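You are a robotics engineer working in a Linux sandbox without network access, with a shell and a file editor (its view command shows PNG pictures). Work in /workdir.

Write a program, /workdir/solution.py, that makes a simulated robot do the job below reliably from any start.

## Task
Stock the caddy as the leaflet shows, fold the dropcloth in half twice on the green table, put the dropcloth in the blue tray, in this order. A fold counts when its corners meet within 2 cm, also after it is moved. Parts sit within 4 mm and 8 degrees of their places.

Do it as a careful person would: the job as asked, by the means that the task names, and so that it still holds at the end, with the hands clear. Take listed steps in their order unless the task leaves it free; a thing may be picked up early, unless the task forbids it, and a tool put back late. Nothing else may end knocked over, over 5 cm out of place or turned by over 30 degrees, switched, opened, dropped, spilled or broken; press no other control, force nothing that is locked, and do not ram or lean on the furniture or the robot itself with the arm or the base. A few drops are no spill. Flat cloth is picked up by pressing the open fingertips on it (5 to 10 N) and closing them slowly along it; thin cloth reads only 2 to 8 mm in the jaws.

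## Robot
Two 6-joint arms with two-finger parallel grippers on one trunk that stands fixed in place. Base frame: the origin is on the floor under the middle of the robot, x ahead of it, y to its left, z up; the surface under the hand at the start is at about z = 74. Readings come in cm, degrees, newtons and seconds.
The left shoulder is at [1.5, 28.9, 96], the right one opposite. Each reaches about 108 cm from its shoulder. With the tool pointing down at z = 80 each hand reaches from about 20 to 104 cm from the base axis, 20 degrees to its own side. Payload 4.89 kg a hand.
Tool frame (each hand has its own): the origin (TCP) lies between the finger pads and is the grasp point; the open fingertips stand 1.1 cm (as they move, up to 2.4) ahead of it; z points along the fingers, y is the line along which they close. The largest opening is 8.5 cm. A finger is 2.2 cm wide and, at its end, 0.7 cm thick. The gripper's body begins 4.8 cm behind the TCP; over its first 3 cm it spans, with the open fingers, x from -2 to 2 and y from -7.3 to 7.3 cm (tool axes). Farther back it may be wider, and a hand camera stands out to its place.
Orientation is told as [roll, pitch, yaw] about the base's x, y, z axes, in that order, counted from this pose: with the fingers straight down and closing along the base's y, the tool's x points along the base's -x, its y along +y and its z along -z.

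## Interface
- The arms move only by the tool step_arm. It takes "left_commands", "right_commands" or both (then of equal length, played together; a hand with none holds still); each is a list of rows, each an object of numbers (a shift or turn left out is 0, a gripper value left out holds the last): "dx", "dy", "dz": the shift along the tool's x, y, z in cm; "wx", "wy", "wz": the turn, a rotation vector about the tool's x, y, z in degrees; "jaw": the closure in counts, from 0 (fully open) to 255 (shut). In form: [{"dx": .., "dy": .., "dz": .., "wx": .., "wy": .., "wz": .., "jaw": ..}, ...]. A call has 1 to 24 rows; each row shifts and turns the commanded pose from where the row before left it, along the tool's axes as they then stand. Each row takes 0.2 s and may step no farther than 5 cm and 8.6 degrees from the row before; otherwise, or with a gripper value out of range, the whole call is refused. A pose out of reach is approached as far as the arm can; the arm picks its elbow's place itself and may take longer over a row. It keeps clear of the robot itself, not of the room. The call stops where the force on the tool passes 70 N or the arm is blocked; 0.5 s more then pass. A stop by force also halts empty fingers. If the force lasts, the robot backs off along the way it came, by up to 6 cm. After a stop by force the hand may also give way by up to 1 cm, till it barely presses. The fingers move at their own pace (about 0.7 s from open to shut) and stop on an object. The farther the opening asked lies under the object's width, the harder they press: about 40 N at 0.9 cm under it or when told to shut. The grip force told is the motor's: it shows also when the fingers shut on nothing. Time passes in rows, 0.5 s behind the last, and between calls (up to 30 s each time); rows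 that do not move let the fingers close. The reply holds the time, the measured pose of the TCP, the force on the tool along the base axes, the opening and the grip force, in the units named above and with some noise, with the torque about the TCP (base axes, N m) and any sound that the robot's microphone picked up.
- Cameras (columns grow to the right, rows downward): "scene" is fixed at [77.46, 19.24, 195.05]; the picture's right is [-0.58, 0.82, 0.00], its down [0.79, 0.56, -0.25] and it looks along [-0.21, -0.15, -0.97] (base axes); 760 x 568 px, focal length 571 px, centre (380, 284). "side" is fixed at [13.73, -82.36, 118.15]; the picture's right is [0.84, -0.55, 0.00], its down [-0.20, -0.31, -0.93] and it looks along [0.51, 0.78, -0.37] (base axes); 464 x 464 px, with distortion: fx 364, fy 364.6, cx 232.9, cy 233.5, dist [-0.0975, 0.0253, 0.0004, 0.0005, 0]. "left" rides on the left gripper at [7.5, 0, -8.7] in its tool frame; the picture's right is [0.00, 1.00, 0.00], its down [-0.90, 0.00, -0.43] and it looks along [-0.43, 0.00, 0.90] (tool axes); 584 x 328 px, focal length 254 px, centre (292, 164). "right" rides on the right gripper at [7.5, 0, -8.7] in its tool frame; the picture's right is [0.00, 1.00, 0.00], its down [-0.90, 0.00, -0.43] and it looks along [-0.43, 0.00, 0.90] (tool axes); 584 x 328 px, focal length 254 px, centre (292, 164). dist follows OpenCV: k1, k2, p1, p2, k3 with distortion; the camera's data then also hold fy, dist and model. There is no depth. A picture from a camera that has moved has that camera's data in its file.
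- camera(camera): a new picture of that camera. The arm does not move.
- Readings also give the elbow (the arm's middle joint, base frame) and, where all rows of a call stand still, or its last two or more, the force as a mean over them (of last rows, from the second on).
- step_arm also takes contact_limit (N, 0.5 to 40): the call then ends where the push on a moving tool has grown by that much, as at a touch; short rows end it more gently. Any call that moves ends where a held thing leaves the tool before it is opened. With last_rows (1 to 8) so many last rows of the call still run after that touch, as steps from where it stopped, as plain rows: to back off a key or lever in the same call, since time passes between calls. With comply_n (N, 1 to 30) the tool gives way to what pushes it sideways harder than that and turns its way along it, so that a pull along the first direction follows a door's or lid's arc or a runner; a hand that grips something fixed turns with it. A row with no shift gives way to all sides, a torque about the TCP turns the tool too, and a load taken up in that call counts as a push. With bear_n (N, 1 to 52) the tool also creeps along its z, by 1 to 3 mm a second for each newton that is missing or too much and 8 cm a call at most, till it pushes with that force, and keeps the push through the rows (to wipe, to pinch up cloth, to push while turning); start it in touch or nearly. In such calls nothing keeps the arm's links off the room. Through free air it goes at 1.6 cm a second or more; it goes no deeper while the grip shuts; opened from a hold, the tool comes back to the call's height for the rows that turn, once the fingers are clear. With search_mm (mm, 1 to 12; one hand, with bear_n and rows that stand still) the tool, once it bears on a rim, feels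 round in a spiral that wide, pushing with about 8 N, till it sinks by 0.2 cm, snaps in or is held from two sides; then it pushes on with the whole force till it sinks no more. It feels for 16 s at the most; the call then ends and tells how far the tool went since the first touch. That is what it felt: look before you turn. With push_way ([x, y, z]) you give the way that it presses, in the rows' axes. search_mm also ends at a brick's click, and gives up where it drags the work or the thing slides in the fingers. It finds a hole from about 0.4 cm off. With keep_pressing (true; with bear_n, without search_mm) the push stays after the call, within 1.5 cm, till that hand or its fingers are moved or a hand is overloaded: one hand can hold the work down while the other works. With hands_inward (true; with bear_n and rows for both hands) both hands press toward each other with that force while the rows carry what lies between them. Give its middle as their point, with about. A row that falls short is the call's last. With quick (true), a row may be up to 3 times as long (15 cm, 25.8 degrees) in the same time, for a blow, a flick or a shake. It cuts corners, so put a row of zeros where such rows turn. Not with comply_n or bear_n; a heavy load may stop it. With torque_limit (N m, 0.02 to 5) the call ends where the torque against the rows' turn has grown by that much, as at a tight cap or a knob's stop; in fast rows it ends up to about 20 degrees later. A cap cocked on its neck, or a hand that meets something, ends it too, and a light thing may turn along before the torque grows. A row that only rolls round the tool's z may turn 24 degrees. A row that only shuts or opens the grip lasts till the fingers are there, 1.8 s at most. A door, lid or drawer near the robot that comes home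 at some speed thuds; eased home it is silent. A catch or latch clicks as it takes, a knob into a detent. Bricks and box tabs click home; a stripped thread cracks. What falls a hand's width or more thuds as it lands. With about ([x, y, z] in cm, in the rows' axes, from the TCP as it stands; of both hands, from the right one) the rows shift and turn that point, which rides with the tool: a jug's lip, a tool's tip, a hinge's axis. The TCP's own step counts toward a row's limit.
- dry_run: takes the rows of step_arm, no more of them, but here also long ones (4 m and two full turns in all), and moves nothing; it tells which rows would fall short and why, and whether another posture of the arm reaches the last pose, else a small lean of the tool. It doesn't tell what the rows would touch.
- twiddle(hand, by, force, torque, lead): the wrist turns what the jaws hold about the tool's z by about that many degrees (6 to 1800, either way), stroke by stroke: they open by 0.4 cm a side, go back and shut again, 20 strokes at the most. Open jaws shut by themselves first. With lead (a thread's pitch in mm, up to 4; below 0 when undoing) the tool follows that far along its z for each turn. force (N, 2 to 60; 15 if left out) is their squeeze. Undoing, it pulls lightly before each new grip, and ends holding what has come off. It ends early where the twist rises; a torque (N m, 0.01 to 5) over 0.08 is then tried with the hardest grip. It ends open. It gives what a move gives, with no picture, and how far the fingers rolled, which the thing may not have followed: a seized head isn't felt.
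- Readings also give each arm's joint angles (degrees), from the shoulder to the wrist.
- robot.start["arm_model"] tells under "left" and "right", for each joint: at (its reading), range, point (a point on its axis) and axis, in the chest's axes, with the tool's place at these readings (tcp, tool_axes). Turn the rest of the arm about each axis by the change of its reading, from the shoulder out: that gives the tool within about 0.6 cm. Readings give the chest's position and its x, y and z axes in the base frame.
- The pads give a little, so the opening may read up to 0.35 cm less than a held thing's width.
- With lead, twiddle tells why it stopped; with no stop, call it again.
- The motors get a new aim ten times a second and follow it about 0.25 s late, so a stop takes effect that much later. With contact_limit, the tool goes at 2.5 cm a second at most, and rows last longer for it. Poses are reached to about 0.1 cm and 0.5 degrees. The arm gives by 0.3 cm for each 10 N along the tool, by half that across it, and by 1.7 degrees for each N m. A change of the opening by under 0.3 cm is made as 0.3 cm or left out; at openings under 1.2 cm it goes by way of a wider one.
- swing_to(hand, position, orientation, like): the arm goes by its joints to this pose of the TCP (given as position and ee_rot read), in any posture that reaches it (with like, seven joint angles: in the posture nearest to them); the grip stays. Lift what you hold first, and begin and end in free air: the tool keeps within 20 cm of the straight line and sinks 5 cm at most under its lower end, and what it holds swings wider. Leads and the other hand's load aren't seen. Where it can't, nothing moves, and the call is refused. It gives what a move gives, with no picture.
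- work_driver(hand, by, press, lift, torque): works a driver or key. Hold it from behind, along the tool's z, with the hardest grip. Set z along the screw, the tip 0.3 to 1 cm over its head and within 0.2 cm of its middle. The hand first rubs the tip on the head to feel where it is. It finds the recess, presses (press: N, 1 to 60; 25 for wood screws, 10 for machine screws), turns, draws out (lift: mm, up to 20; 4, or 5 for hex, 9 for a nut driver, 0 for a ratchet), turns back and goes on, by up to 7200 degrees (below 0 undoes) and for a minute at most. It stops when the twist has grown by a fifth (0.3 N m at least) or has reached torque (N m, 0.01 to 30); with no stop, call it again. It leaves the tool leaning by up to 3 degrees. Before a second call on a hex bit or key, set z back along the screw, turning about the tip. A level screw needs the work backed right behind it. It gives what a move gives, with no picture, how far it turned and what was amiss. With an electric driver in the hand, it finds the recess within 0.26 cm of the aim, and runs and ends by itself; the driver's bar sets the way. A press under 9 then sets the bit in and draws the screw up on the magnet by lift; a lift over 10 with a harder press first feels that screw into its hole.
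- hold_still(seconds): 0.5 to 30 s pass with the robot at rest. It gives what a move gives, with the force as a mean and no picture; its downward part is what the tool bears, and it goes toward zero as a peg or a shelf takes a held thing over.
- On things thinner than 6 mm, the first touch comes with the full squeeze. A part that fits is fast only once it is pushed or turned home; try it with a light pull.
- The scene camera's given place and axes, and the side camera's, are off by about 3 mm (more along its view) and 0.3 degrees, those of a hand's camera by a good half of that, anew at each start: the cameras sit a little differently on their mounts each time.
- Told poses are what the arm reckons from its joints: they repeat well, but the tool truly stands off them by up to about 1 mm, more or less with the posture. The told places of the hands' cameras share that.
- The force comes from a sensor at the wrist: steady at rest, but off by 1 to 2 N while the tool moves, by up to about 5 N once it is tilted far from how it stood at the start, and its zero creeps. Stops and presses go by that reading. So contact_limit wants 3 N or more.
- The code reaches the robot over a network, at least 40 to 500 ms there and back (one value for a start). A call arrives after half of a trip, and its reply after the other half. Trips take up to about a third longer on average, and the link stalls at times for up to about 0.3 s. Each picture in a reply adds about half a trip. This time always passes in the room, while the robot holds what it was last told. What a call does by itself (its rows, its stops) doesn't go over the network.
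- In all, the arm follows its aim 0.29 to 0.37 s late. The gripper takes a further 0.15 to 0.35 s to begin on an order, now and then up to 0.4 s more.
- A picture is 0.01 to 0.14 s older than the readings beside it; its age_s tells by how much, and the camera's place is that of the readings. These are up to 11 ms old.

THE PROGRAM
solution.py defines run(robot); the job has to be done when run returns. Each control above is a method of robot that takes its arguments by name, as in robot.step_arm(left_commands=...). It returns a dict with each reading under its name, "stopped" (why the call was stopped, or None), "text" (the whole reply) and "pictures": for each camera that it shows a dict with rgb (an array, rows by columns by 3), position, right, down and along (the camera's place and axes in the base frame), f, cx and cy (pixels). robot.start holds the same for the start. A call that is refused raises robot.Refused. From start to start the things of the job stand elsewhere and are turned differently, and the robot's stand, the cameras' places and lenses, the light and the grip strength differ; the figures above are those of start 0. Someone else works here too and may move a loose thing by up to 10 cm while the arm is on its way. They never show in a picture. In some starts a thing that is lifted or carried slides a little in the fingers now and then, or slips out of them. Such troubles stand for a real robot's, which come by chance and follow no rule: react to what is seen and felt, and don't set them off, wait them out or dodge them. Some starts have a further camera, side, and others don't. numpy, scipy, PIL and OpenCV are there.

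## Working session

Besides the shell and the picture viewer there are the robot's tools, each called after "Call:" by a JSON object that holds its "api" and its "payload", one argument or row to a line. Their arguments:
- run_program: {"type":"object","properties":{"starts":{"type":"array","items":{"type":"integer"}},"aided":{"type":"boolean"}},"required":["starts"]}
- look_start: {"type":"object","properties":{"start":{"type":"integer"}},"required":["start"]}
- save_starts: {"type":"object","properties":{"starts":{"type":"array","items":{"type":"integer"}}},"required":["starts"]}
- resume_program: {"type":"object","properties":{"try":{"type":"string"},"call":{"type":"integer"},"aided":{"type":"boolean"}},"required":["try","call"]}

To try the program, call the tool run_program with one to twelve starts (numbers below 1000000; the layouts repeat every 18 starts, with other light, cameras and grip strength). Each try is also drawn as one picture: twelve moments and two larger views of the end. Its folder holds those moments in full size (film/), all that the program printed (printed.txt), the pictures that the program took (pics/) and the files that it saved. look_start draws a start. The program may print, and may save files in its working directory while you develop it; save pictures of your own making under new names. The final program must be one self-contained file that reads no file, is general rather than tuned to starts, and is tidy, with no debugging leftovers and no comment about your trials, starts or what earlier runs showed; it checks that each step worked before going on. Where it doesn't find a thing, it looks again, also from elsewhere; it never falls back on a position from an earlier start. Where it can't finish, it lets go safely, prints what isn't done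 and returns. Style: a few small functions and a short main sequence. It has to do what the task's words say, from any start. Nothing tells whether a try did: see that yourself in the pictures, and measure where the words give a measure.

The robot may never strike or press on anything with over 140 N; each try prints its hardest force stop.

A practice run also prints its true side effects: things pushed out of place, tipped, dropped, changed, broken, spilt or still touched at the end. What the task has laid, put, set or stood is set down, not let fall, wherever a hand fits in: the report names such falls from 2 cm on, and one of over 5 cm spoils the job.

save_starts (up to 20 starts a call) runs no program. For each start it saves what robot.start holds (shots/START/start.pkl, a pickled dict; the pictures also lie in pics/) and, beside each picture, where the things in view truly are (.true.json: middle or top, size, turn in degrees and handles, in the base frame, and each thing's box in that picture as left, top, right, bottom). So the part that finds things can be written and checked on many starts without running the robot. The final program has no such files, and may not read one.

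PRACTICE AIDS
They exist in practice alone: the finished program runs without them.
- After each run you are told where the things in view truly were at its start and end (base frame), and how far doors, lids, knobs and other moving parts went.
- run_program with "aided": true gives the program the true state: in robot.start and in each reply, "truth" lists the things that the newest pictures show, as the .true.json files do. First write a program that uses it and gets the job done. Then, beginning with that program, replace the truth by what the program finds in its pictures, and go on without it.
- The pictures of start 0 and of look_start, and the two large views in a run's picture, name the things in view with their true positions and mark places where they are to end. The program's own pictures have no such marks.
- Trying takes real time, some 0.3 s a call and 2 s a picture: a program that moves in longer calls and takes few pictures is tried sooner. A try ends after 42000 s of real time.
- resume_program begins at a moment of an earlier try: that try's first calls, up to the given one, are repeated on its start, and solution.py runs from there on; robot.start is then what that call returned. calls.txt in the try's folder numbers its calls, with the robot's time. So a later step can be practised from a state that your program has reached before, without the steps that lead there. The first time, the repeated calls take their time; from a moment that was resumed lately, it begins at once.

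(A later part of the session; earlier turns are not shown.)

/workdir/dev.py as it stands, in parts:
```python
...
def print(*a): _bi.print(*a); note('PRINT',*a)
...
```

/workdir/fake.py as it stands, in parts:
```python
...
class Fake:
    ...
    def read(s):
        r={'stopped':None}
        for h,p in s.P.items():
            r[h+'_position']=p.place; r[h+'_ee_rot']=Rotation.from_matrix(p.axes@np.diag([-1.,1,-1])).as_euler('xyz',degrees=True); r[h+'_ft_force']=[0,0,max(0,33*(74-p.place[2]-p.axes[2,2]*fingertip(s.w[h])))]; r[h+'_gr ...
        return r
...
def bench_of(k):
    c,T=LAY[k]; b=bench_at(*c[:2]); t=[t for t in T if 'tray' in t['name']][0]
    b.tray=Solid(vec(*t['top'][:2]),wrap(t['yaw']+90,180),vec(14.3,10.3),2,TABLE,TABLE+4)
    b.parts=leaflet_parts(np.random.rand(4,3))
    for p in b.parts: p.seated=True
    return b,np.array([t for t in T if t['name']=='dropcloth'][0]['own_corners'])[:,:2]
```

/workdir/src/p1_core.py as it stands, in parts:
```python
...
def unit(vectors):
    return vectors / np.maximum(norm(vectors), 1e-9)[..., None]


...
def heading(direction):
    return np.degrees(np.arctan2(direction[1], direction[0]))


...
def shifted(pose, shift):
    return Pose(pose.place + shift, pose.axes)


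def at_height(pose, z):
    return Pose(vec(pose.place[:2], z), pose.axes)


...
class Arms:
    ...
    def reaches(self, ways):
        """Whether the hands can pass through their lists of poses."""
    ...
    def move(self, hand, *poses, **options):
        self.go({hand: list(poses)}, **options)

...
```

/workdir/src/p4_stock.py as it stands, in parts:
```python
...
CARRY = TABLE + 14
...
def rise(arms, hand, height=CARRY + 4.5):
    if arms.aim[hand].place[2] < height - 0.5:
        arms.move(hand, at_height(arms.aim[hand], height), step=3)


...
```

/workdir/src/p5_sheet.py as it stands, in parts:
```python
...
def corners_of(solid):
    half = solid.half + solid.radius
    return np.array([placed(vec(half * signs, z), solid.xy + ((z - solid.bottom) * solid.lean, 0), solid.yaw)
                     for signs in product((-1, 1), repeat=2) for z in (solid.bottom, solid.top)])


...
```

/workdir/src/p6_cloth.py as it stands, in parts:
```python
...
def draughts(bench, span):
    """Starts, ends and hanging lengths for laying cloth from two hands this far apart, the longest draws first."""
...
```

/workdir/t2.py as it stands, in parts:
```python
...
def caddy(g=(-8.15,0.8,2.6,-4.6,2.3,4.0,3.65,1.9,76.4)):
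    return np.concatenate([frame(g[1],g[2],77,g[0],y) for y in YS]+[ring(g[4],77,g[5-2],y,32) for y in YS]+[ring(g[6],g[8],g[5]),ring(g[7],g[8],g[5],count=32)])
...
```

```bash
cd /workdir && cat x2.py xc.py fake.py t31.py dev.py build.py src/p9_main.py
```

```text
import traceback
BUDGET=82*60
def late(extra=0): return _tm.time()-_T0>BUDGET+extra
def guarded(name,f,*a):
    try:
        r=f(*a); return True if r is None else r
    except Setback as e: note('SETBACK',name,e); _bi.print(name[:5],'!',str(e)[:24],end='; ')
    except Exception as e:
        note('EXC',name,traceback.format_exc()); _bi.print('EXC',name,str(e)[:70])
def score(arms,tag):
    c=truth(arms,tag)
    if c is None: return 99,99,None
    D=norm(c[:,None]-c); A=D.max(); np.fill_diagonal(D,99); note('SCORE',tag,'pairs',D.min(1),'all',A); _bi.print(tag,np.round(D.min(1).max(),1) if tag=='F1' else np.round(A,1),end='; ')
    return D.min(1).max(),A,c[:,:2].mean(0)
def carrying_plans(bench,sheet,stack,kind,into):
    C=fit_rectangle(sheet.outline)[0]; C=np.roll(C,-norm(C-stack).argmin(),0); S,O=C[0],C[2]; Pp,Q=sorted((C[1],C[3]),key=lambda p:-norm(p-S)); mid=C.mean(0)
    grab={'S':S,'short':(S+Q)/2,'long':(S+Pp)/2,'two':(S+Pp)/2,'back':(O+Q)/2,'crease':(O+Pp)/2}[kind]
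    inward,L=unit(mid-grab),2*norm(mid-grab); hang=L-6
    target=bench.tray.yaw if into else 90
    centre=bench.tray.xy if into else vec(np.clip(50,bench.caddy[0]+7,bench.caddy[0]+12),lane(bench)+1)
    base=wrap(target-2*heading(inward)+heading(Pp-S),180)
    for flip,near in product((0,180),(-45,45,135,-135)):
        swing=wrap(base+flip)
        if kind in('two','back'):
            if flip or near!=-45: continue
            hold=edge_hold(np.array(sorted((S,Pp) if kind=='two' else (O,Q),key=lambda p:-p[1])),inward,(-90,90),swing,V['w3'])
        else: hold=Hold({LEFT:pinch_at(grab+inward*(V['depth']+0.3*(kind=='S')),inward,near,V['w3'])},swing)
        d=toward(heading(inward)+swing); edge=centre+d*L/2; floor=0.4+0.5*into
        later=landing(hold,edge,d,floor); later.append({h:stroking(t,d)[0] for h,t in later[-1].items()})
        yield Plan(hold,hold.lifting(edge-d*(L+2-2*into),hang+4+6*into),[hold.at(edge-d*(L+1-2*into),hang+2+into),hold.at(edge-d*(L-7),hang-4+into)],later,edge,d)
def carry(arms,bench,sheet,stack,kind,into):
    if kind not in('two','back'): park(arms,bench,RIGHT)
    plan=handle(arms,bench,carrying_plans(bench,sheet,stack,kind,into),V['force3'])
    note('LAND',plan.edge,plan.direction,0)
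    set_down(arms,plan.later[:2],plan.direction)
def run(robot):
    arms=begin(robot); k=layout_of(arms); i=[1,2,3,4,5,6,7,8,11,13,15,17,0,9,10,12,14,16].index(k)
    arms.move(LEFT, Pose(vec(45, 45, 108), tool_axes()))
    bench=guarded('study',study_bench,arms)
    if bench is None: return
    guarded('stock',stock_caddy,arms,bench); note('STOCKED',[p.seated for p in bench.parts])
    if not guarded('tray',find_tray,arms,bench): return
    cloth_trials(arms,bench,i)
def cloth_trials(arms,bench,i):
    fails=0
    while not late() and fails<6:
        V.update([dict(tilt=0,land=1.2,wr=4.5,sweep=7,rise=1),dict(tilt=0,land=1.2,wr=6.5,sweep=2,rise=6),dict(tilt=35,land=1.8,wr=3.5,sweep=5,rise=4)][i%3])
        w=(5.0,4.6,5.4,5.0)[i%4]; V.update(w1=w,w2=w,w3=w,depth=3.6,inset=(1.5,2.1)[i//6%2],pics=0); note('V',i,V)
        sheet=guarded('look',look_at_cloth,arms,bench)
        if sheet is None: return
        hem=find_hem(sheet)
        if hem is None:
            if late(-10*60): return
            if not guarded('open',open_out,arms,bench,sheet): fails+=1; guarded('put',put_down,arms,bench)
            continue
        V['pics']=1; i+=1
        if guarded('fold1',fold_lengthwise,arms,bench,hem) is None: fails+=1; guarded('put',put_down,arms,bench); continue
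        sheet=guarded('look',look_at_cloth,arms,bench)
        if score(arms,'F1')[0]>7 or late(5*60): continue
        if guarded('fold2',fold_across,arms,bench,sheet) is None: fails+=1; guarded('put',put_down,arms,bench); continue
        sheet=guarded('look',look_at_cloth,arms,bench); _,spread,stack=score(arms,'F2')
        kinds=[['S','short','two'],['two','S','long'],['short','back','S'],['back','long','short']][i%4]
        for kind in kinds:
            if spread>6 or late(10*60): break
            note('VARIANT',kind)
            if not guarded('carry',carry,arms,bench,sheet,stack,kind,False): guarded('put',put_down,arms,bench)
            sheet=guarded('look',look_at_cloth,arms,bench); _,spread,stack=score(arms,kind)
KEYS=[[68.7, 32.1], [57.9, 36.1], [46.9, 33.7], [40.5, 24.3], [55.1, 27.3], [47.2, 24.0], [66.5, 20.8], [53.8, 24.7], [61.6, 25.0], [60.2, 24.1], [58.3, 16.8], [51.7, 30.9], [59.6, 11.7], [43.9, 8.2], [53.5, 22.3], [51.4, 10.1], [61.6, 23.8], [53.0, 20.1]]
def layout_of(arms):
    c=truth_cloth(arms); return int(norm(np.array(KEYS)-c[3][:2]).argmin())
def truth_cloth(arms):
    T=arms.robot.start.get('truth',[])+arms.robot.camera(camera='scene')['truth']
    return [t for t in T if t['name']=='dropcloth'][0]['own_corners']
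def begin(robot):
    if 'left_position' not in robot.start: robot.start=robot.hold_still(seconds=0.5)
    return Arms(robot)
def truth(arms,tag=''):
    for k in range(2):
        for t in getattr(arms,'truth',None) or []:
            if t['name']=='dropcloth':
                c=np.array(t['own_corners']); note('CLOTH',tag,c.tolist(),t['lies_open'],t['top_z'],'sides',norm(c-np.roll(c,-1,0)),'diag',norm(c[:2]-c[2:])); return c
        if not k: arms.truth=arms.robot.camera(camera='scene').get('truth')
def aided_bench(arms):
    T=arms.robot.start.get('truth',[])+arms.robot.camera(camera='scene')['truth']
    for t in T:
        if t['name']=='paint caddy': cx,cy=t['centre'][:2]; break
        if t['name']=='green table': cx,cy=vec(*t['top'][:2])-(21.5,43); break
    return Bench(vec(cx,cy,0),vec(cx-13.4,cy-19.9),vec(cx+35.8,cy+3),[])
def clear_parts(arms,bench):
    arms.move(LEFT, Pose(vec(45, 45, 108), tool_axes()))
    arms.view(RIGHT,vec(bench.caddy[:2]+(15,12),TABLE+42),0,10,1.5)
    shapes={'sanding':BLOCK,'painter':TAPE,'wall':BOTTLE,'mini':SLEEVE,'sage':POT,'brick':POT,'slate':POT,'trim':POT}
    for _ in range(9):
        T=[t for t in arms.truth if t['name'].split()[0] in shapes and t['centre'][2]>74 and t['centre'][1]>bench.caddy[1]+6 and t['centre'][0]<bench.shelf[0]-1.5 and t['centre'][0]>bench.caddy[0]-10]
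        if not T: break
        t=max(T,key=lambda t:t['centre'][1]); s=shapes[t['name'].split()[0]]
        p=vec(*t['centre'][:2],TABLE+s.height-s.depth+2.3)-((0,4.38,0) if s is TAPE else 0); A=tool_axes(wrap(t['yaw']+90,180) if s is BLOCK else 0)
        try:
            arms.move(RIGHT,Pose(vec(p[:2],92),A),Pose(p,A),width=s.width+2,step=(4.8,3)); arms.grip([RIGHT],s.width-0.8)
            arms.follow({RIGHT:[Pose(vec(p[:2],98),A),Pose(vec(bench.caddy[0]+12,bench.corner[1]-12,98),A)]},step=4.8); arms.grip([RIGHT],8)
        except Setback as e: note('clear',e); rise(arms,RIGHT)
        arms.view(RIGHT,vec(bench.caddy[:2]+(15,12),TABLE+42),0,10,1.5)
def tr(arms,tag=''):
    arms.truth=arms.robot.camera(camera='scene').get('truth'); return truth(arms,tag)
exec(open('dv.py').read())
import sys
AM=pickle.load(open('shots/0/start.pkl','rb'))['arm_model']; LAY=pickle.load(open('layouts.pkl','rb'))
J=[0,1,3,4,5,6]
def rot(a,t):
    K=np.array([[0,-a[2],a[1]],[a[2],0,-a[0]],[-a[1],a[0],0]]); return np.eye(3)+np.sin(t)*K+(1-np.cos(t))*K@K
def fk(h,q):
    m=AM[h]; R=np.eye(3); p=np.zeros(3); ax=[]; pt=[]
    for k,j in enumerate(J):
        a=unit(np.array(m['axis'][j])); c=np.array(m['point'][j])+(0,0,96); ax.append(R@a); pt.append(R@c+p)
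        r=rot(a,np.radians(q[k]-m['at'][j])); p=p+R@(c-r@c); R=R@r
    return R@(np.array(m['tcp'])+(0,0,96))+p,R@np.array(m['tool_axes']).T,np.array(ax),np.array(pt)
def ik(h,q,pose):
    rg=np.array(AM[h]['range'])[J]
    for _ in range(12):
        p,R,ax,pt=fk(h,q); e=np.r_[pose.place-p,30*Rotation.from_matrix(pose.axes@R.T).as_rotvec()]
        if norm(e)<0.05: break
        Jc=np.r_[np.cross(ax,p-pt).T,30*ax.T]
        q=np.clip(q+np.degrees(np.linalg.solve(Jc.T@Jc+0.05*np.eye(6),Jc.T@e)).clip(-15,15),rg[:,0],rg[:,1])
    return q,norm(e)<0.3
def track(h,q,a,b):
    n=1+int(max(norm(b.place-a.place)/8,norm(turn_between(a.axes,b.axes))/15))
    for k in range(n):
        q,ok=ik(h,q,between(a,b,(k+1)/n))
        if not ok: return q,False
    return q,True
VERB=False
def truth(*a): return None
def note(*a):
    if VERB and isinstance(a[0],str) and a[0] in('PLAN',): print('  ',*[np.round(x,0) if isinstance(x,float) else x for x in a[1:]])
def step_pose(P,row): return compose(P,Pose(vec(*[row.get(n,0) for n in('dx','dy','dz')]),turn(vec(*[row.get(n,0) for n in('wx','wy','wz')]))))
class Fake:
    class Refused(Exception): pass
    def __init__(s):
        s.q={h:np.array(AM[h]['at'])[J] for h in HANDS}; s.P={h:Pose(*fk(h,s.q[h])[:2]) for h in HANDS}; s.w={LEFT:8.5,RIGHT:8.5}; s.start=s.read(); s.fails=[]; s.rows=0
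    def read(s):
        r={'stopped':None}
        for h,p in s.P.items():
            r[h+'_position']=p.place; r[h+'_ee_rot']=Rotation.from_matrix(p.axes@np.diag([-1.,1,-1])).as_euler('xyz',degrees=True); r[h+'_ft_force']=[0,0,max(0,33*(74-p.place[2]-p.axes[2,2]*fingertip(s.w[h])))]; r[h+'_grip_width']=max(s.w[h],0.3); r[h+'_grip_force']=30
        return r
    def dry_run(s,**k):
        for h in HANDS:
            P,q=s.P[h],s.q[h]; rows=k.get(h+'_commands',[])
            if len(rows)>24 or sum(norm(vec(r['dx'],r['dy'],r['dz'])) for r in rows)>400: print('REFUSED'); raise s.Refused()
            for i,row in enumerate(rows):
                N=step_pose(P,row); q,ok=track(h,q,P,N); P=N
                if not ok: s.fails.append((h[0],i,np.round(N.place).tolist(),np.round(q).tolist())); return {'text':'short'}
        return {'text':'ok'}
    def camera(s,camera): return {'pictures':{camera:S0['pic']}}
    def step_arm(s,**k):
        for h in HANDS:
            for row in k.get(h+'_commands',[]):
                N=step_pose(s.P[h],row); s.q[h],ok=ik(h,s.q[h],N); s.P[h]=N
                if 'jaw' in row: s.w[h]=8.52-0.0334*row['jaw']
            assert len(k.get(h+'_commands',[]))<=24
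        s.rows+=max(len(k.get(h+'_commands',[])) for h in HANDS)+3
        r=s.read()
        if VERB: print('   ',*[(np.round(spread_out(s.P[h],vec(0,0,fingertip(s.w[h])))-(0,0,74),1).tolist(),np.round(r[h+'_ee_rot']).astype(int).tolist()) for h in HANDS if h+'_commands' in k],round(s.w[LEFT],1),*[x for x in k if 'comm' not in x])
        return r
S0=snaps(25,'',run='011')[0]
def poly(*c):
    c=[vec(*p) for p in c]; o=np.concatenate([np.linspace(a,b,int(norm(a-b)/0.2),endpoint=False) for a,b in zip(c,c[1:]+c[:1])])
    return Sheet(o,abs(cv2.contourArea(o.astype(np.float32))),o.mean(0),find_tips(o),True)
def rect(mid,lx,ly,yaw=0): return poly(*[placed(vec(i*lx/2,j*ly/2,0),mid,yaw)[:2] for i,j in((-1,-1),(1,-1),(1,1),(-1,1))])
def bench_of(k):
    c,T=LAY[k]; b=bench_at(*c[:2]); t=[t for t in T if 'tray' in t['name']][0]
    b.tray=Solid(vec(*t['top'][:2]),wrap(t['yaw']+90,180),vec(14.3,10.3),2,TABLE,TABLE+4)
    b.parts=leaflet_parts(np.random.rand(4,3))
    for p in b.parts: p.seated=True
    return b,np.array([t for t in T if t['name']=='dropcloth'][0]['own_corners'])[:,:2]
exec(open('fake.py').read())
import traceback,time as _tm,builtins as _bi
_T0=_tm.time(); exec(open('x2.py').read())
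VERB='v' in sys.argv
def attempt(name,f,*a):
    R.fails.clear(); n=R.rows; t=time.process_time(); R.cpu=0
    try: r=f(*a); print(name,'ok',len(R.fails),'time',round((R.rows-n)*0.2),'cpu',round(time.process_time()-t-R.cpu,1)); return r
    except Setback as e: print(name,'FAILED',e,len(R.fails),R.fails[:3]); raise
def timed(f):
    def g(s,**k):
        t=time.process_time(); r=f(s,**k); s.cpu=getattr(s,'cpu',0)+time.process_time()-t; return r
    return g
Fake.dry_run=timed(Fake.dry_run); Fake.step_arm=timed(Fake.step_arm)
def past(h):
    for back in (23,42): look_down(arms,{OTHER[h]:vec(max(fingertips_of(arms,h)[0][0]-back,30),lane(b)+SIDE[OTHER[h]]*5)},54)
def both(): look_down(arms,{h:vec(b.caddy[0]+8,lane(b)+SIDE[h]*15) for h in HANDS},50)
def step(name,h,rel,inw):
    past(h); hx=fingertips_of(arms,h)[0]
    p=attempt(name,handle,arms,b,spreading_plans(arms,b,Sheet(None,0,0,[Tip(hx+rel,toward(inw),1,0.3)],True),h,True)); let_go_of_cloth(arms,[h]); return p
for k in [int(a) for a in sys.argv[1:] if a.isdigit()]:
  try:
    b,c=bench_of(k); R=Fake(); arms=Arms(R); print('LAYOUT',k,b.caddy[:2],'lane',lane(b)-b.caddy[1]); both()
    sh=Sheet(None,0,0,[Tip(c[i],unit(c.mean(0)-c[i]),1,0.3) for i in(3,1)],True)
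    park(arms,b,RIGHT); attempt('trail',handle,arms,b,trailing_plans(arms,b,sh,LEFT))
    step('stretch',LEFT,(-36,-29),40)
    if 'long' in sys.argv: step('long',RIGHT,(-28,33),-30); p=step('flat',LEFT,(-29,4),-45); h=RIGHT
    else: p=step('flat',RIGHT,(-26,17),10); h=LEFT
    ends=[fingertips_of(arms,x)[0] for x in HANDS]; d=toward(heading(ends[0]-ends[1])-90); end=np.mean(ends,0)
    past(h); let_go_of_cloth(arms,[h]); both()
    hem=find_hem(rect(end-d*21,46,35,heading(d))); print(hem.round(),b.corner)
    plan=attempt('fold1',handle,arms,b,first_fold_plans(b,hem)); assert corners_below(arms,b,plan) is None; d1=attempt('finish',finish_fold,arms,plan,None,0); both()
    m=plan.edge-d1*12.5; d2=attempt('fold2',fold_across,arms,b,rect(m,35,25)); m=m+d2*6.3
    for kind,into in (('S',0),('short',0),('long',0),('two',0),('back',0)):
        both()
        try: attempt(kind+str(into),carry,arms,b,rect(m,17.5,25),m+d1*12+d2*8,kind,into)
        except Setback: pass
  except Setback: print(traceback.format_exc()[-500:],R.fails[-2:])

# dev hooks
import pickle as _pk, time as _tm, sys as _sys, builtins as _bi
np.set_printoptions(precision=2,suppress=True,linewidth=200)
_LOG=open('log.txt','w',buffering=1); _T0=_tm.time(); _N=[0]
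def _f(x):
    if isinstance(x,(float,np.floating)): return f'{x:.2f}'
    if isinstance(x,(list,tuple)): return '('+' '.join(map(_f,x))+')'
    return str(x)
def _who():
    f=_sys._getframe(2); n=[]
    while f and len(n)<2:
        c=f.f_code.co_name
        if c not in('send','follow','go','move','feel','grip','look','view','_look','<listcomp>','rise'): n.append(c)
        f=f.f_back
    return n[0]
def note(*a):
    if isinstance(a[0],dict) and 'stopped' in a[0]:
        r=a[0]
        for h in a[1]: _bi.print('  >',_who(),h[0],len(a[1][h]),r[h+'_position'],r[h+'_ee_rot'],'F',r[h+'_ft_force'],'w',r[h+'_grip_width'],r[h+'_grip_force'],'t',r['time_s'],round(_tm.time()-_T0),(r['stopped'] or '')[:110],file=_LOG)
    else: _bi.print(*map(_f,a),file=_LOG)
def print(*a): _bi.print(*a); note('PRINT',*a)
def _look(self,hand):
    r=self.robot.camera(camera=hand); d=r['pictures'][hand]; _N[0]+=1; tag=_who(); self.truth=r.get('truth')
    _pk.dump(dict(pic=d,truth=r.get('truth'),tcp=tuple(self.pose(hand)),w=self.width(hand),tag=tag,hand=hand,err=self.camera_error[hand]),open(f'snap{_N[0]:03d}_{tag}.pkl','wb'))
    note('  snap',_N[0],tag,hand[0])
    return Picture(d,self.pose(hand),self.width(hand)).correct(self.camera_error[hand])
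Arms.look=_look
_reaches=Arms.reaches
def _r(self,ways):
    ok=_reaches(self,ways)
    if not ok: note('  unreachable',[(h[0],[p.place for p in w]) for h,w in ways.items()])
    return ok
Arms.reaches=_r
import sys,glob,re
src=''.join(open(f).read() for f in sorted(glob.glob('/workdir/src/p*.py')))
if 'final' in sys.argv: src=re.sub(r'^ *note\(.*\n','',src,flags=re.M)
else:
    src+=open('/workdir/dev.py').read()
    for f in sys.argv[1:]: src+='\n'+open(f).read()
open('/workdir/solution.py','w').write(src); compile(src,'s','exec'); print(src.count('\n'),'lines')

# ---------------------------------------------------------------- the job

def run(robot):
    arms = Arms(robot)
    arms.move(LEFT, Pose(vec(45, 45, 108), tool_axes()))
    bench = study_bench(arms)
    stock_caddy(arms, bench)
```

```bash
cd /workdir && cat src/p4_stock.py
```

```text
# ---------------------------------------------------------------- stocking the caddy

CARRY = TABLE + 14
Grasp = namedtuple("Grasp", "tool hover over exit")


class Part:
    """A part, its seat in the caddy's frame, and the height at which it meets that seat."""

    def __init__(self, name, shape, colour, seat, rim, rivals=()):
        self.name, self.shape, self.tint, self.rivals = name, shape, colour, rivals
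        self.seat, self.rim = vec(*seat), rim
        self.pose, self.held, self.seated = None, None, False


def leaflet_parts(patches):
    """The parts in the leaflet's order; each pot belongs in the well behind the patch of its colour."""
    white = patches[(patches[:, 2] - norm(patches[:, :2])).argmax()]
    return [Part("sanding block", BLOCK, white + (0.03, -0.02, -1.1), SLOT, CADDY_TOP),
            Part("tape roll", TAPE, white + (-0.49, 0.49, -0.4), HUB, TABLE + 2.4),
            Part("filler bottle", BOTTLE, white + (0.62, -0.85, -0.7), HUB, TABLE + 2.4),
            *(Part("roller sleeve", SLEEVE, white + (0.03, -0.58, -0.4), peg, TABLE + 6) for peg in PEGS),
            *(Part("sample pot", POT, patch, (WELL_X, y), CADDY_TOP, patches) for patch, y in zip(patches, WELLS_Y))]


def solid_of(shape, pose):
    radius = shape.radius + 0.07 * (shape is POT)
    return Solid(pose.place[:2], heading(pose.axes[:, 0]), vec(*shape.half), radius,
                 pose.place[2], pose.place[2] + shape.height)


class Bench:
    """Where the caddy, the parts and the furniture were last seen."""

    def __init__(self, caddy, corner, shelf, parts):
        self.caddy, self.corner, self.shelf, self.parts, self.tray = caddy, corner, shelf, parts, None

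    def in_caddy(self, xy, z):
        return Pose(placed(vec(*xy, z), self.caddy[:2], self.caddy[2]), spin(self.caddy[2]))

    def caddy_solids(self):
        blocks = [((0, 0), (9.2, 13), 0, CADDY_FLOOR), ((-5.4, 0), (3.8, 13), 0, CADDY_TOP),
                  (SLOT, (5.2, 1.9), 0, CADDY_TOP), *((peg, (0, 0), 0.35, TABLE + 6) for peg in PEGS)]
        return [Solid(self.in_caddy(xy, 0).place[:2], self.caddy[2], vec(*half), radius, TABLE, top)
                for xy, half, radius, top in blocks]

    def stocked_caddy(self):
        return Solid(self.caddy[:2], self.caddy[2], vec(9.2, 13), 0, TABLE, CADDY_FLOOR + 10)

    def part_solids(self, without=None):
        poses = [(part, self.in_caddy(part.seat, CADDY_FLOOR) if part.seated else part.pose) for part in self.parts]
        return [solid_of(part.shape, pose) for part, pose in poses if pose and part is not without]

    def furniture(self):
        """The table, and the leaflet's stand with its shelf, legs and sloping board."""
        return [Solid(self.corner + (35, 63), 0, vec(35, 63), 0, 0, TABLE),
                Solid(self.shelf + (10, 0), 0, vec(10, 22.4), 0, SHELF_TOP - 1.8, SHELF_TOP),
                Solid(self.shelf + (12.5, 0), 0, vec(10, 20), 0, TABLE, SHELF_TOP),
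                Solid(self.shelf + (11, 0), 0, vec(10, 21.5), 0, SHELF_TOP, SHELF_TOP + 27, 0.72)]

    def solids(self, without=None):
        return self.furniture() + self.caddy_solids() + self.part_solids(without)


def survey_views(arms, caddy):
    """Pictures that together cover the table around the caddy."""
    rise(arms, RIGHT)
    eyes = ((2, 4, 38, 18), (4, 25, 40, 15), (18, 22, 40, 10), (18, 4, 40, 10), (22, -9, 35, 12))
    return [arms.view(RIGHT, vec(caddy[:2] + (x, y), TABLE + z), 0, pitch, 1.5) for x, y, z, pitch in eyes]


def rise(arms, hand, height=CARRY + 4.5):
    if arms.aim[hand].place[2] < height - 0.5:
        arms.move(hand, at_height(arms.aim[hand], height), step=3)


def study_bench(arms):
    """Find the caddy, calibrate the right camera on it, then find the furniture and the parts."""
    for eye in ((42, -35), (58, -35), (45, -10), (35, -55), (45, 15)):
        first = arms.view(RIGHT, vec(*eye, TABLE + 48), width=1.5)
        caddy = find_caddy([first], vec(*eye) + (8, 0), (28, 32))
        if caddy is not None:
            break
    else:
        raise Setback("the caddy was not found")
    views = ((-3, -4, 30, 70, 15), (-3, 4, 30, -70, 15), (-5, 0, 34, 0, 20))
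    close = [arms.view(RIGHT, vec(caddy[:2] + (x, y), TABLE + z), yaw, pitch) for x, y, z, yaw, pitch in views]
    wide = survey_views(arms, caddy)
    caddy, arms.camera_error[RIGHT] = calibrate([first, wide[0], *close], caddy)
    pictures = [picture.correct(arms.camera_error[RIGHT]) for picture in [first, *close, *wide]]
    bench = Bench(caddy, *find_furniture(pictures, caddy), leaflet_parts(patch_tints(close[-1], caddy)))
    note("bench", bench.caddy, bench.corner - caddy[:2], bench.shelf - caddy[:2])
    find_parts(pictures, bench)
    return bench


def find_parts(pictures, bench):
    """Note where each part that is not yet seated stands."""
    low, high = bench.corner + (2.6, -1), vec(bench.shelf[0] + 2, bench.caddy[1] + 45)
    for part in bench.parts:
        part.pose = None
    for part in bench.parts:
        if not part.seated:
            others = bench.part_solids()
            found = find_standing(pictures, part, (low + high) / 2, (high - low) / 2, 0.2)
            part.pose = next((pose for pose in found if gap(pose.place + (0, 0, 2), others) > 1), None)


def survey(arms, bench):
    pictures = survey_views(arms, bench.caddy)
    locate_caddy(pictures[0], bench, bench.part_solids())
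    find_parts(pictures, bench)


def locate_caddy(picture, bench, solids):
    caddy, quality = fit_caddy([picture], bench.caddy, solids)
    note("caddy", caddy, quality)
    if quality < 0.6:
        caddy = find_caddy([picture], bench.caddy[:2], (13, 13))
    if caddy is None:
        raise Setback("the caddy is not where it was")
    bench.caddy = caddy


def locate_part(arms, part):
    """Measure a part from close above."""
    if part.pose is None:
        raise Setback("it was not found")
    rise(arms, RIGHT)
    picture = arms.view(RIGHT, vec(part.pose.place[:2] - (8, 0), TABLE + 26.5), 0, 0, part.shape.width + 1.4)
    found = find_standing([picture], part, part.pose.place[:2], (1.5, 1.5), 0.1)
    if not found:
        raise Setback("it is no longer where it was")
    part.pose = found[0]


def grasp_poses(shape, pose, lean):
    """Tool poses that would hold a standing part, each with a cost for being awkward or off the wanted lean."""
    yaws, offsets, rolls = range(-120, 121, 15), (0,), (0,)
    if shape is BLOCK:
        yaws = [wrap(heading(pose.axes[:, 0]) + flip) for flip in (0, 180)]
        offsets, rolls = (0, -1.5, 1.5, -3, 3, -3.8, 3.8), (0, -7, 7)
    sides = (-4.38, 4.38) if shape is TAPE else (0,)
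    pitches = (0, -15, 15, -30, 30, -45, 45, -60, 60)
    for yaw, pitch, roll, offset, side, share in product(yaws, pitches, rolls, offsets, sides, (1, 0.7)):
        axes = tool_axes(yaw, pitch, roll)
        pad = pose.place + placed(vec(offset, side, shape.height - shape.depth * share + 1), (0, 0), yaw)
        cost = abs(yaw) / 400 + abs(offset) / 15 + abs(pitch - lean) / 50 + 0.5 * bool(pitch - lean or roll) + 0.7 * (1 - share)
        yield cost, Pose(pad - axes[:, 2] * (fingertip(shape.width) - 1), axes)


def check_grasp(bench, part, tool):
    """The way to and from a grasp, and the least room that the hand and the part have on it."""
    shape, solids = part.shape, bench.solids(part)
    hand = spread_out(tool, hand_points(shape.width + 1.4))
    body = hand[(hand - tool.place) @ tool.axes[:, 2] < -5]
    back = -6 * tool.axes[:, 2]
    over = back + (0, 0, max(0, CARRY - hand[:, 2].min() - back[2]))
    room = min(gap(hand, solids).min(), gap(body, [solid_of(shape, part.pose)]).min(), forearm_room(RIGHT, tool, solids),
               *(gap(hand + back + (over - back) * share, solids).min() for share in (0, 0.3, 0.6)))
    rim = spread_out(part.pose, shape.top[:, 0])
    overlap = rim[:, 0].max() - bench.shelf[0] + 1.2 if rim[:, 1].min() < bench.shelf[1] + 23.5 else 0
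    exits = [vec(0, 0, 0.4)]
    if overlap > 0:
        exits = [vec(-overlap, overlap * slant, 0.4) for slant in (0, -0.6, 0.6, -1.2, 1.2, -2, 2)]
    both = np.concatenate([hand, rim])
    rooms = [min(gap(both + way + (0, 0, lift), solids).min() for lift in (0, 3, 6)) for way in exits]
    best = int(np.argmax(np.minimum(rooms, 0.8)))
    return min(room, rooms[best]), Grasp(tool, shifted(tool, back), shifted(tool, over), exits[best])


def plan_grasp(arms, bench, part, lean=0):
    """The least awkward grasp that has room and is in reach, or None."""
    rated = []
    for cost, tool in sorted(grasp_poses(part.shape, part.pose, lean), key=lambda entry: entry[0]):
        if len(rated) > 6 and max(entry[0] for entry in rated) > 1.1 - cost:
            break
        room, grasp = check_grasp(bench, part, tool)
        if room > 0.25:
            rated.append((min(room, 1.1) - cost, room, grasp))
    for _, room, grasp in sorted(rated, key=lambda entry: -entry[0])[:25]:
        if arms.reaches({RIGHT: [grasp.over, grasp.hover, grasp.tool, shifted(grasp.tool, grasp.exit + (0, 0, CARRY - TABLE))]}):
            note("grasp", part.name, room, grasp.tool.place, grasp.tool.axes[:, 2], heading(-grasp.tool.axes[:, 0]), grasp.exit)
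            return grasp
    return None


def holds(arms, part):
    return abs(arms.width(RIGHT) - part.shape.width) < 0.4 and arms.squeeze(RIGHT) > 4


def pick_up(arms, part, grasp):
    """Take a part and lift it over the others; its pose in the tool frame goes into part.held."""
    shape = part.shape
    arms.move(RIGHT, grasp.over, width=shape.width + 1.4)
    if arms.feel(RIGHT, grasp.hover, grasp.tool):
        guesses = [shifted(part.pose, vec(shift, 0)) for shift in around(0.4)]
        pose, quality = best_fit([arms.look(RIGHT)], shape, guesses, STANDING)
        note("before closing", pose.place - part.pose.place, quality)
        if quality > FAIR_FIT - 0.1 and norm(pose.place - part.pose.place) < 0.6:
            arms.grip([RIGHT], shape.width - (0.4 if shape is TAPE else 0.7))
    if not holds(arms, part):
        arms.grip([RIGHT], shape.width + 1.4)
        arms.move(RIGHT, grasp.hover, grasp.over, step=1.5)
        raise Setback("the fingers did not get hold of it")
    part.held, part.pose = relative(grasp.tool, part.pose), None
    out = shifted(grasp.tool, grasp.exit)
    up = shifted(out, (0, 0, CARRY - TABLE - grasp.exit[2]))
    arms.move(RIGHT, out, out, up, up, step=(0.8, 1, 3, 1))


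def carrying(held, pose):
    """The tool pose that brings a held part to this pose."""
    return compose(pose, relative(held, Pose(np.zeros(3), np.eye(3))))


def plan_release(arms, bench, part, spot, turns):
    """Of the part's possible turns at a spot, the one that leaves the hand most room; None if there is none."""
    hand, solids, rated = hand_points(part.shape.width + 0.8), bench.solids(part), []
    for angle in turns:
        tool = carrying(part.held, Pose(spot.place, spot.axes @ spin(angle)))
        room = min(gap(spread_out(tool, hand), solids).min(), forearm_room(RIGHT, tool, solids))
        if room > 0.05:
            rated.append((min(room, 0.7) - abs(wrap(heading(tool.axes[:, 1]) - 90)) / 100, angle, tool))
    for _, angle, tool in sorted(rated, key=lambda entry: -entry[0])[:12]:
        if arms.reaches({RIGHT: [shifted(tool, (0, 0, CARRY - spot.place[2])), tool]}):
            return angle
    return None


def measure_held(arms, bench, part):
    """Measure the part in the fingers and the caddy under it in one picture."""
    if not holds(arms, part):
        raise Setback("it slipped out of the fingers")
    picture = arms.look(RIGHT)
    held, quality = find_in_hand(picture, part.shape, part.held)
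    note("held", held.place - part.held.place, turn_between(part.held.axes, held.axes), quality)
    if quality > FAIR_FIT:
        part.held = held
    locate_caddy(picture, bench, bench.part_solids() + [solid_of(part.shape, compose(picture.tool, part.held))])


def insert(arms, bench, part):
    """Lower the held part into its seat; tells whether it went in."""
    turns = (0, 180) if part.shape is BLOCK else range(0, 360, 5)
    angle = plan_release(arms, bench, part, bench.in_caddy(part.seat, CADDY_FLOOR), turns)
    if angle is None:
        return False

    def tool(xy, z):
        spot = bench.in_caddy(xy, z)
        return carrying(part.held, Pose(spot.place, spot.axes @ spin(angle)))

    for shift in [vec(0, 0), *around(0.14)[:5]]:
        arms.move(RIGHT, tool((WELL_X, part.seat[1]), CARRY), step=4)
        measure_held(arms, bench, part)
        above, start = tool(part.seat + shift, CARRY), tool(part.seat + shift, part.rim + 0.7)
        arms.move(RIGHT, above, above, start, step=2.5)
        error = vec((compose(arms.pose(RIGHT), part.held).place - compose(start, part.held).place)[:2], 0)
        end = shifted(tool(part.seat + shift, CADDY_FLOOR - 0.7), -error)
        arms.feel(RIGHT, shifted(start, -error), end, limit=5, step=0.3)
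        foot = compose(arms.pose(RIGHT), part.held).place[2]
        note("insert", part.name, shift, error, foot)
        if holds(arms, part) and foot < (part.rim + 0.35 if part.shape is TAPE else CADDY_FLOOR + 0.8):
            return True
        arms.move(RIGHT, above, above, step=2)
    return False


def let_go(arms, part):
    arms.grip([RIGHT], part.shape.width + 0.8)
    part.held = None
    clear = shifted(arms.aim[RIGHT], -6 * arms.aim[RIGHT].axes[:, 2])
    arms.move(RIGHT, clear, at_height(clear, max(clear.place[2], CARRY + 4.5)), step=(2, 3))


def set_aside(arms, bench, part):
    """Stand the held part on the roomiest free spot of the table."""
    spots = level_grid(bench.caddy[:2] + (13, 12), (14, 18), TABLE + 2, 2).reshape(-1, 3)
    shelf = Solid(bench.shelf + (7, 0), 0, vec(10, 24), 0, TABLE, SHELF_TOP)
    cloth_side = Solid(bench.caddy[:2] + (0, 56), 0, vec(60, 30), 0, TABLE, SHELF_TOP)
    room = gap(spots, bench.caddy_solids()[1:] + bench.part_solids(part) + [shelf, cloth_side]
               + [bench.caddy_solids()[0]._replace(top=SHELF_TOP)])
    for index in np.argsort(-room)[:40]:
        spot = Pose(vec(spots[index, :2], TABLE), np.eye(3))
        angle = plan_release(arms, bench, part, spot, (0, 180) if part.shape is BLOCK else range(0, 360, 15))
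        if angle is not None:
            down = carrying(part.held, Pose(spot.place, spin(angle)))
            above = shifted(down, (0, 0, CARRY - TABLE))
            arms.move(RIGHT, at_height(arms.aim[RIGHT], max(arms.aim[RIGHT].place[2], above.place[2])), above, above,
                      shifted(down, (0, 0, 2.5)), step=3)
            arms.feel(RIGHT, shifted(down, (0, 0, -0.3)), limit=4, step=0.3)
            part.pose = Pose(spot.place, spin(angle))
            return let_go(arms, part)
    raise Unfinished(f"there is no room to put the {part.name} down")


def is_seated(pictures, bench, part):
    seat = bench.in_caddy(part.seat, CADDY_FLOOR)
    pose, quality = fit_part(pictures, part.shape, seat, (0.3, 0.3, 0.2, 1, 1, 2), bench.part_solids(part))
    note("seated?", part.name, pose.place - seat.place, quality)
    return quality > 0.42 and norm(pose.place - seat.place) < 0.7


def make_room(arms, bench, part):
    """Move the nearest loose neighbour of a part out of the way."""
    others = [other for other in bench.parts if other.pose and other is not part]
    for other in sorted(others, key=lambda other: norm(other.pose.place - part.pose.place))[:2]:
        locate_part(arms, other)
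        grasp = plan_grasp(arms, bench, other)
        if grasp:
            pick_up(arms, other, grasp)
            return set_aside(arms, bench, other)
    raise Setback("there is no room to take hold of it")


def advance(arms, bench, part):
    """Bring a part into its seat, or at least a step nearer to that."""
    locate_part(arms, part)
    upright = Pose(bench.in_caddy(part.seat, CADDY_FLOOR + part.shape.height - part.shape.depth + 1).place, tool_axes())
    lean = 0 if arms.reaches({RIGHT: [at_height(upright, CARRY), upright]}) else 15
    grasp = plan_grasp(arms, bench, part, lean)
    if grasp is None:
        return make_room(arms, bench, part)
    pick_up(arms, part, grasp)
    if grasp.tool.axes[2, 2] > -toward(lean + 2)[0] or not insert(arms, bench, part):
        return set_aside(arms, bench, part)
    let_go(arms, part)
    part.seated = is_seated([arms.look(RIGHT)], bench, part)


def recover(arms, bench):
    """After a setback: put down what is held and look the table over again."""
    for part in bench.parts:
        if part.held and holds(arms, part):
            set_aside(arms, bench, part)
        part.held = None
    survey(arms, bench)


def stock_caddy(arms, bench):
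    for part in bench.parts:
        for _ in range(7):
            try:
                advance(arms, bench, part)
            except Setback as setback:
                print(f"{part.name}: {setback}")
                recover(arms, bench)
            if part.seated:
                break
        else:
            raise Unfinished(f"the {part.name} is not in the caddy")
```

```bash
cd /workdir && (time python3 t31.py 2 0 2>&1 | tail -50) 2>&1
```

```text
LAYOUT 2 [ 34. -23.] lane 39.033426214062466
trail ok 0 time 21 cpu 0.1
stretch ok 0 time 19 cpu 0.2
flat ok 0 time 22 cpu 0.4
[[33. 38.]
 [37.  3.]] [ 20.6 -42.9]
fold1 ok 0 time 20 cpu 0.1
finish ok 0 time 7 cpu 0.0
ht(arms.aim[hand], height), step=3)
    ~~~~~~~~~^^^^^^^^^^^^^^^^^^^^^^^^^^^^^^^^^^^^^^^^^^^^^^^^^
  File "/workdir/src/p1_core.py", line 254, in move
    self.go({hand: list(poses)}, **options)
    ~~~~~~~^^^^^^^^^^^^^^^^^^^^^^^^^^^^^^^^
  File "/workdir/src/p1_core.py", line 250, in go
    if not self.follow(ways, **options):
           ~~~~~~~~~~~^^^^^^^^^^^^^^^^^
  File "/workdir/src/p1_core.py", line 223, in follow
    raise Setback("a pose is out of reach")
Setback: a pose is out of reach
 [('r', 0, [63.0, 29.0, 92.0], [43.0, 81.0, 2.0, 69.0, 90.0, 43.0])]
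LAYOUT 0 [ 44. -28.] lane 37.93251392062898
trail ok 0 time 23 cpu 0.0
stretch ok 0 time 20 cpu 0.1
flat ok 0 time 23 cpu 0.4
[[38. 33.]
 [42. -2.]] [ 30.6 -47.9]
fold1 ok 0 time 20 cpu 0.1
finish ok 0 time 7 cpu 0.0
ht(arms.aim[hand], height), step=3)
    ~~~~~~~~~^^^^^^^^^^^^^^^^^^^^^^^^^^^^^^^^^^^^^^^^^^^^^^^^^
  File "/workdir/src/p1_core.py", line 254, in move
    self.go({hand: list(poses)}, **options)
    ~~~~~~~^^^^^^^^^^^^^^^^^^^^^^^^^^^^^^^^
  File "/workdir/src/p1_core.py", line 250, in go
    if not self.follow(ways, **options):
           ~~~~~~~~~~~^^^^^^^^^^^^^^^^^
  File "/workdir/src/p1_core.py", line 223, in follow
    raise Setback("a pose is out of reach")
Setback: a pose is out of reach
 [('r', 0, [68.0, 24.0, 92.0], [38.0, 78.0, 2.0, 73.0, 90.0, 38.0])]

real	0m4.820s
user	0m4.715s
sys	0m0.199s
```

```bash
cd /workdir && python3 - <<'E'
import re
s=open('src/p4_stock.py').read()
s=s.replace('''def rise(arms, hand, height=CARRY + 4.5):
    if arms.aim[hand].place[2] < height - 0.5:
        arms.move(hand, at_height(arms.aim[hand], height), step=3)
''','''def rise(arms, hand, height=CARRY + 4.5):
    """Lift a hand over the things on the table; near an end of its reach it is drawn toward the middle."""
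    if arms.aim[hand].place[2] < height - 0.5:
        inward = vec(unit(SHOULDER[hand] + (50, 0) - arms.aim[hand].place[:2]), 0)
        poses = [shifted(at_height(arms.aim[hand], height), inward * draw) for draw in (0, 4, 9)]
        arms.move(hand, next((pose for pose in poses if arms.reaches({hand: [pose]})), poses[0]), step=3)
''')
open('src/p4_stock.py','w').write(s)
E
(time python3 t31.py 0 1 2 3 4 5 6 7 8 2>&1 | grep -v '^ \|^\[\[' | cut -c1-170) 2>&1
```

```text
LAYOUT 0 [ 44. -28.] lane 37.93251392062898
trail ok 0 time 23 cpu 0.1
stretch ok 0 time 20 cpu 0.2
flat ok 0 time 23 cpu 0.4
fold1 ok 0 time 20 cpu 0.2
finish ok 0 time 7 cpu 0.0
fold2 ok 0 time 19 cpu 0.2
S0 ok 0 time 25 cpu 0.1
short0 ok 0 time 22 cpu 0.1
long0 ok 0 time 22 cpu 0.1
two0 ok 0 time 20 cpu 0.2
back0 ok 0 time 20 cpu 0.2
LAYOUT 1 [ 54. -23.] lane 41.0
trail ok 0 time 21 cpu 0.1
stretch ok 0 time 20 cpu 0.2
flat ok 0 time 23 cpu 0.5
fold1 ok 1 time 21 cpu 0.4
finish ok 0 time 7 cpu 0.0
fold2 ok 0 time 19 cpu 0.1
S0 ok 0 time 25 cpu 0.1
short0 ok 0 time 23 cpu 0.0
long0 ok 0 time 22 cpu 0.0
two0 ok 0 time 20 cpu 0.1
back0 ok 0 time 20 cpu 0.1
LAYOUT 2 [ 34. -23.] lane 39.033426214062466
trail ok 0 time 21 cpu 0.0
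stretch ok 0 time 19 cpu 0.1
flat ok 0 time 22 cpu 0.3
fold1 ok 0 time 20 cpu 0.1
finish ok 0 time 7 cpu 0.0
fold2 ok 0 time 19 cpu 0.2
S0 ok 0 time 25 cpu 0.1
short0 ok 0 time 22 cpu 0.1
long0 ok 0 time 22 cpu 0.0
two0 ok 0 time 20 cpu 0.1
back0 ok 0 time 20 cpu 0.2
LAYOUT 3 [ 39. -33.] lane 38.21308330334235
trail ok 0 time 21 cpu 0.0
stretch ok 0 time 20 cpu 0.1
flat FAILED there is no room to handle the cloth 0 []
attempt(name,handle,arms,b,spreading_plans(arms,b,Sheet(None,0,0,[Tip(hx+rel,toward(inw),1,0.3)],True),h,True)); let_go_of_cloth(arms,[h]); return p
Setback: there is no room to handle the cloth
LAYOUT 4 [ 39. -28.] lane 41.0
trail ok 0 time 21 cpu 0.1
stretch ok 0 time 20 cpu 0.2
flat ok 0 time 23 cpu 0.5
fold1 ok 0 time 20 cpu 0.1
finish ok 0 time 7 cpu 0.0
fold2 ok 0 time 19 cpu 0.2
S0 ok 0 time 25 cpu 0.1
short0 ok 0 time 23 cpu 0.1
long0 ok 0 time 22 cpu 0.1
two0 ok 0 time 20 cpu 0.1
back0 ok 0 time 20 cpu 0.2
LAYOUT 5 [ 39. -38.] lane 41.0
trail ok 0 time 21 cpu 0.1
stretch ok 0 time 20 cpu 0.1
flat ok 0 time 23 cpu 0.4
fold1 ok 0 time 20 cpu 0.2
finish ok 0 time 7 cpu 0.0
fold2 ok 0 time 19 cpu 0.2
S0 ok 0 time 25 cpu 0.1
short0 ok 0 time 23 cpu 0.1
long0 ok 0 time 22 cpu 0.1
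two0 ok 0 time 20 cpu 0.2
back0 ok 0 time 20 cpu 0.2
LAYOUT 6 [ 54. -33.] lane 40.43178336785375
trail ok 0 time 21 cpu 0.1
stretch ok 0 time 20 cpu 0.1
flat ok 0 time 23 cpu 0.4
fold1 ok 1 time 20 cpu 0.4
finish ok 0 time 7 cpu 0.0
fold2 ok 0 time 19 cpu 0.2
S0 ok 0 time 26 cpu 0.1
short0 ok 0 time 23 cpu 0.1
long0 ok 0 time 22 cpu 0.1
two0 ok 0 time 20 cpu 0.1
back0 ok 0 time 20 cpu 0.1
LAYOUT 7 [ 39. -33.] lane 39.735896357337026
trail ok 0 time 21 cpu 0.0
stretch ok 0 time 20 cpu 0.1
flat ok 0 time 23 cpu 0.4
fold1 ok 0 time 20 cpu 0.1
finish ok 0 time 7 cpu 0.0
fold2 ok 0 time 19 cpu 0.1
S0 ok 0 time 25 cpu 0.1
short0 ok 0 time 22 cpu 0.1
long0 ok 0 time 22 cpu 0.0
two0 ok 0 time 20 cpu 0.1
back0 ok 0 time 20 cpu 0.1
LAYOUT 8 [ 49. -33.] lane 40.55443645407991
trail ok 0 time 21 cpu 0.0
stretch ok 0 time 20 cpu 0.1
flat ok 0 time 23 cpu 0.3
fold1 ok 0 time 20 cpu 0.1
finish ok 0 time 7 cpu 0.0
fold2 ok 0 time 19 cpu 0.1
S0 ok 0 time 25 cpu 0.0
short0 ok 0 time 23 cpu 0.0
long0 ok 0 time 22 cpu 0.0
two0 ok 0 time 20 cpu 0.1
back0 ok 0 time 20 cpu 0.1

real	0m35.331s
user	0m34.786s
sys	0m0.806s
```

```bash
cd /workdir && cat > t38.py <<'E'
exec(open('fake.py').read())
for k in range(18):
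    b,c=bench_of(k)
    print(k,b.caddy[:2],'tray',(b.tray.xy-b.caddy[:2]).round(1),round(b.tray.yaw),'ymin',round(corners_of(b.tray)[:,1].min()-b.caddy[1],1),'n',len(list(draughts(b,30))),[(e-b.caddy[:2]).round().tolist()+[round(heading(e-s))] for s,e,h in islice(draughts(b,30),3)])
E
python3 t38.py
```

```text
0 [ 44. -28.] tray [15.7 79. ] 18 ymin 62.3 n 48 [[40.0, 36.0, 0], [40.0, 39.0, 0], [40.0, 42.0, 0]]
1 [ 54. -23.] tray [20.7 89.7] 4 ymin 76.3 n 75 [[40.0, 36.0, 0], [40.0, 39.0, 0], [40.0, 42.0, 0]]
2 [ 34. -23.] tray [17.  81.6] -20 ymin 64.5 n 62 [[45.0, 42.0, 0], [45.0, 45.0, 0], [45.0, 45.0, 7]]
3 [ 39. -33.] tray [18.8 76.5] -5 ymin 62.8 n 42 [[40.0, 36.0, 0], [40.0, 39.0, 0], [40.0, 42.0, 0]]
4 [ 39. -28.] tray [13.3 81.8] -2 ymin 68.9 n 70 [[40.0, 36.0, 0], [40.0, 39.0, 0], [40.0, 42.0, 0]]
5 [ 39. -38.] tray [ 9.2 87.1] -11 ymin 71.9 n 75 [[40.0, 36.0, 0], [40.0, 39.0, 0], [40.0, 42.0, 0]]
6 [ 54. -33.] tray [18.7 81.2] 6 ymin 67.3 n 70 [[40.0, 36.0, 0], [40.0, 39.0, 0], [40.0, 42.0, 0]]
7 [ 39. -33.] tray [ 9.4 82.4] 17 ymin 65.9 n 65 [[40.0, 36.0, 0], [40.0, 39.0, 0], [40.0, 42.0, 0]]
8 [ 49. -33.] tray [14.5 85.2] -23 ymin 67.5 n 66 [[40.0, 36.0, 0], [40.0, 39.0, 0], [40.0, 42.0, 0]]
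9 [ 49. -38.] tray [ 7.4 80.5] 11 ymin 65.3 n 65 [[40.0, 36.0, 0], [40.0, 39.0, 0], [40.0, 42.0, 0]]
10 [ 54. -38.] tray [ 8.4 77.1] 17 ymin 60.6 n 48 [[40.0, 36.0, 0], [40.0, 39.0, 0], [40.0, 42.0, 0]]
11 [ 44. -33.] tray [19.3 82.6] 1 ymin 70.0 n 75 [[40.0, 36.0, 0], [40.0, 39.0, 0], [40.0, 42.0, 0]]
12 [ 54. -48.] tray [ 7.5 84.6] 0 ymin 72.3 n 75 [[40.0, 36.0, 0], [40.0, 39.0, 0], [40.0, 42.0, 0]]
13 [ 39. -48.] tray [16.4 82.7] 3 ymin 69.6 n 75 [[40.0, 36.0, 0], [40.0, 39.0, 0], [40.0, 42.0, 0]]
14 [ 49. -33.] tray [12.6 87.1] -5 ymin 73.4 n 75 [[40.0, 36.0, 0], [40.0, 39.0, 0], [40.0, 42.0, 0]]
15 [ 39. -48.] tray [19.5 83.7] -21 ymin 66.4 n 63 [[40.0, 36.0, 0], [40.0, 39.0, 0], [40.0, 42.0, 0]]
16 [ 44. -38.] tray [19.  83.2] 6 ymin 69.3 n 71 [[40.0, 36.0, 0], [40.0, 39.0, 0], [40.0, 42.0, 0]]
17 [ 44. -33.] tray [21.5 86.4] 2 ymin 73.5 n 75 [[40.0, 36.0, 0], [40.0, 39.0, 0], [40.0, 42.0, 0]]
```

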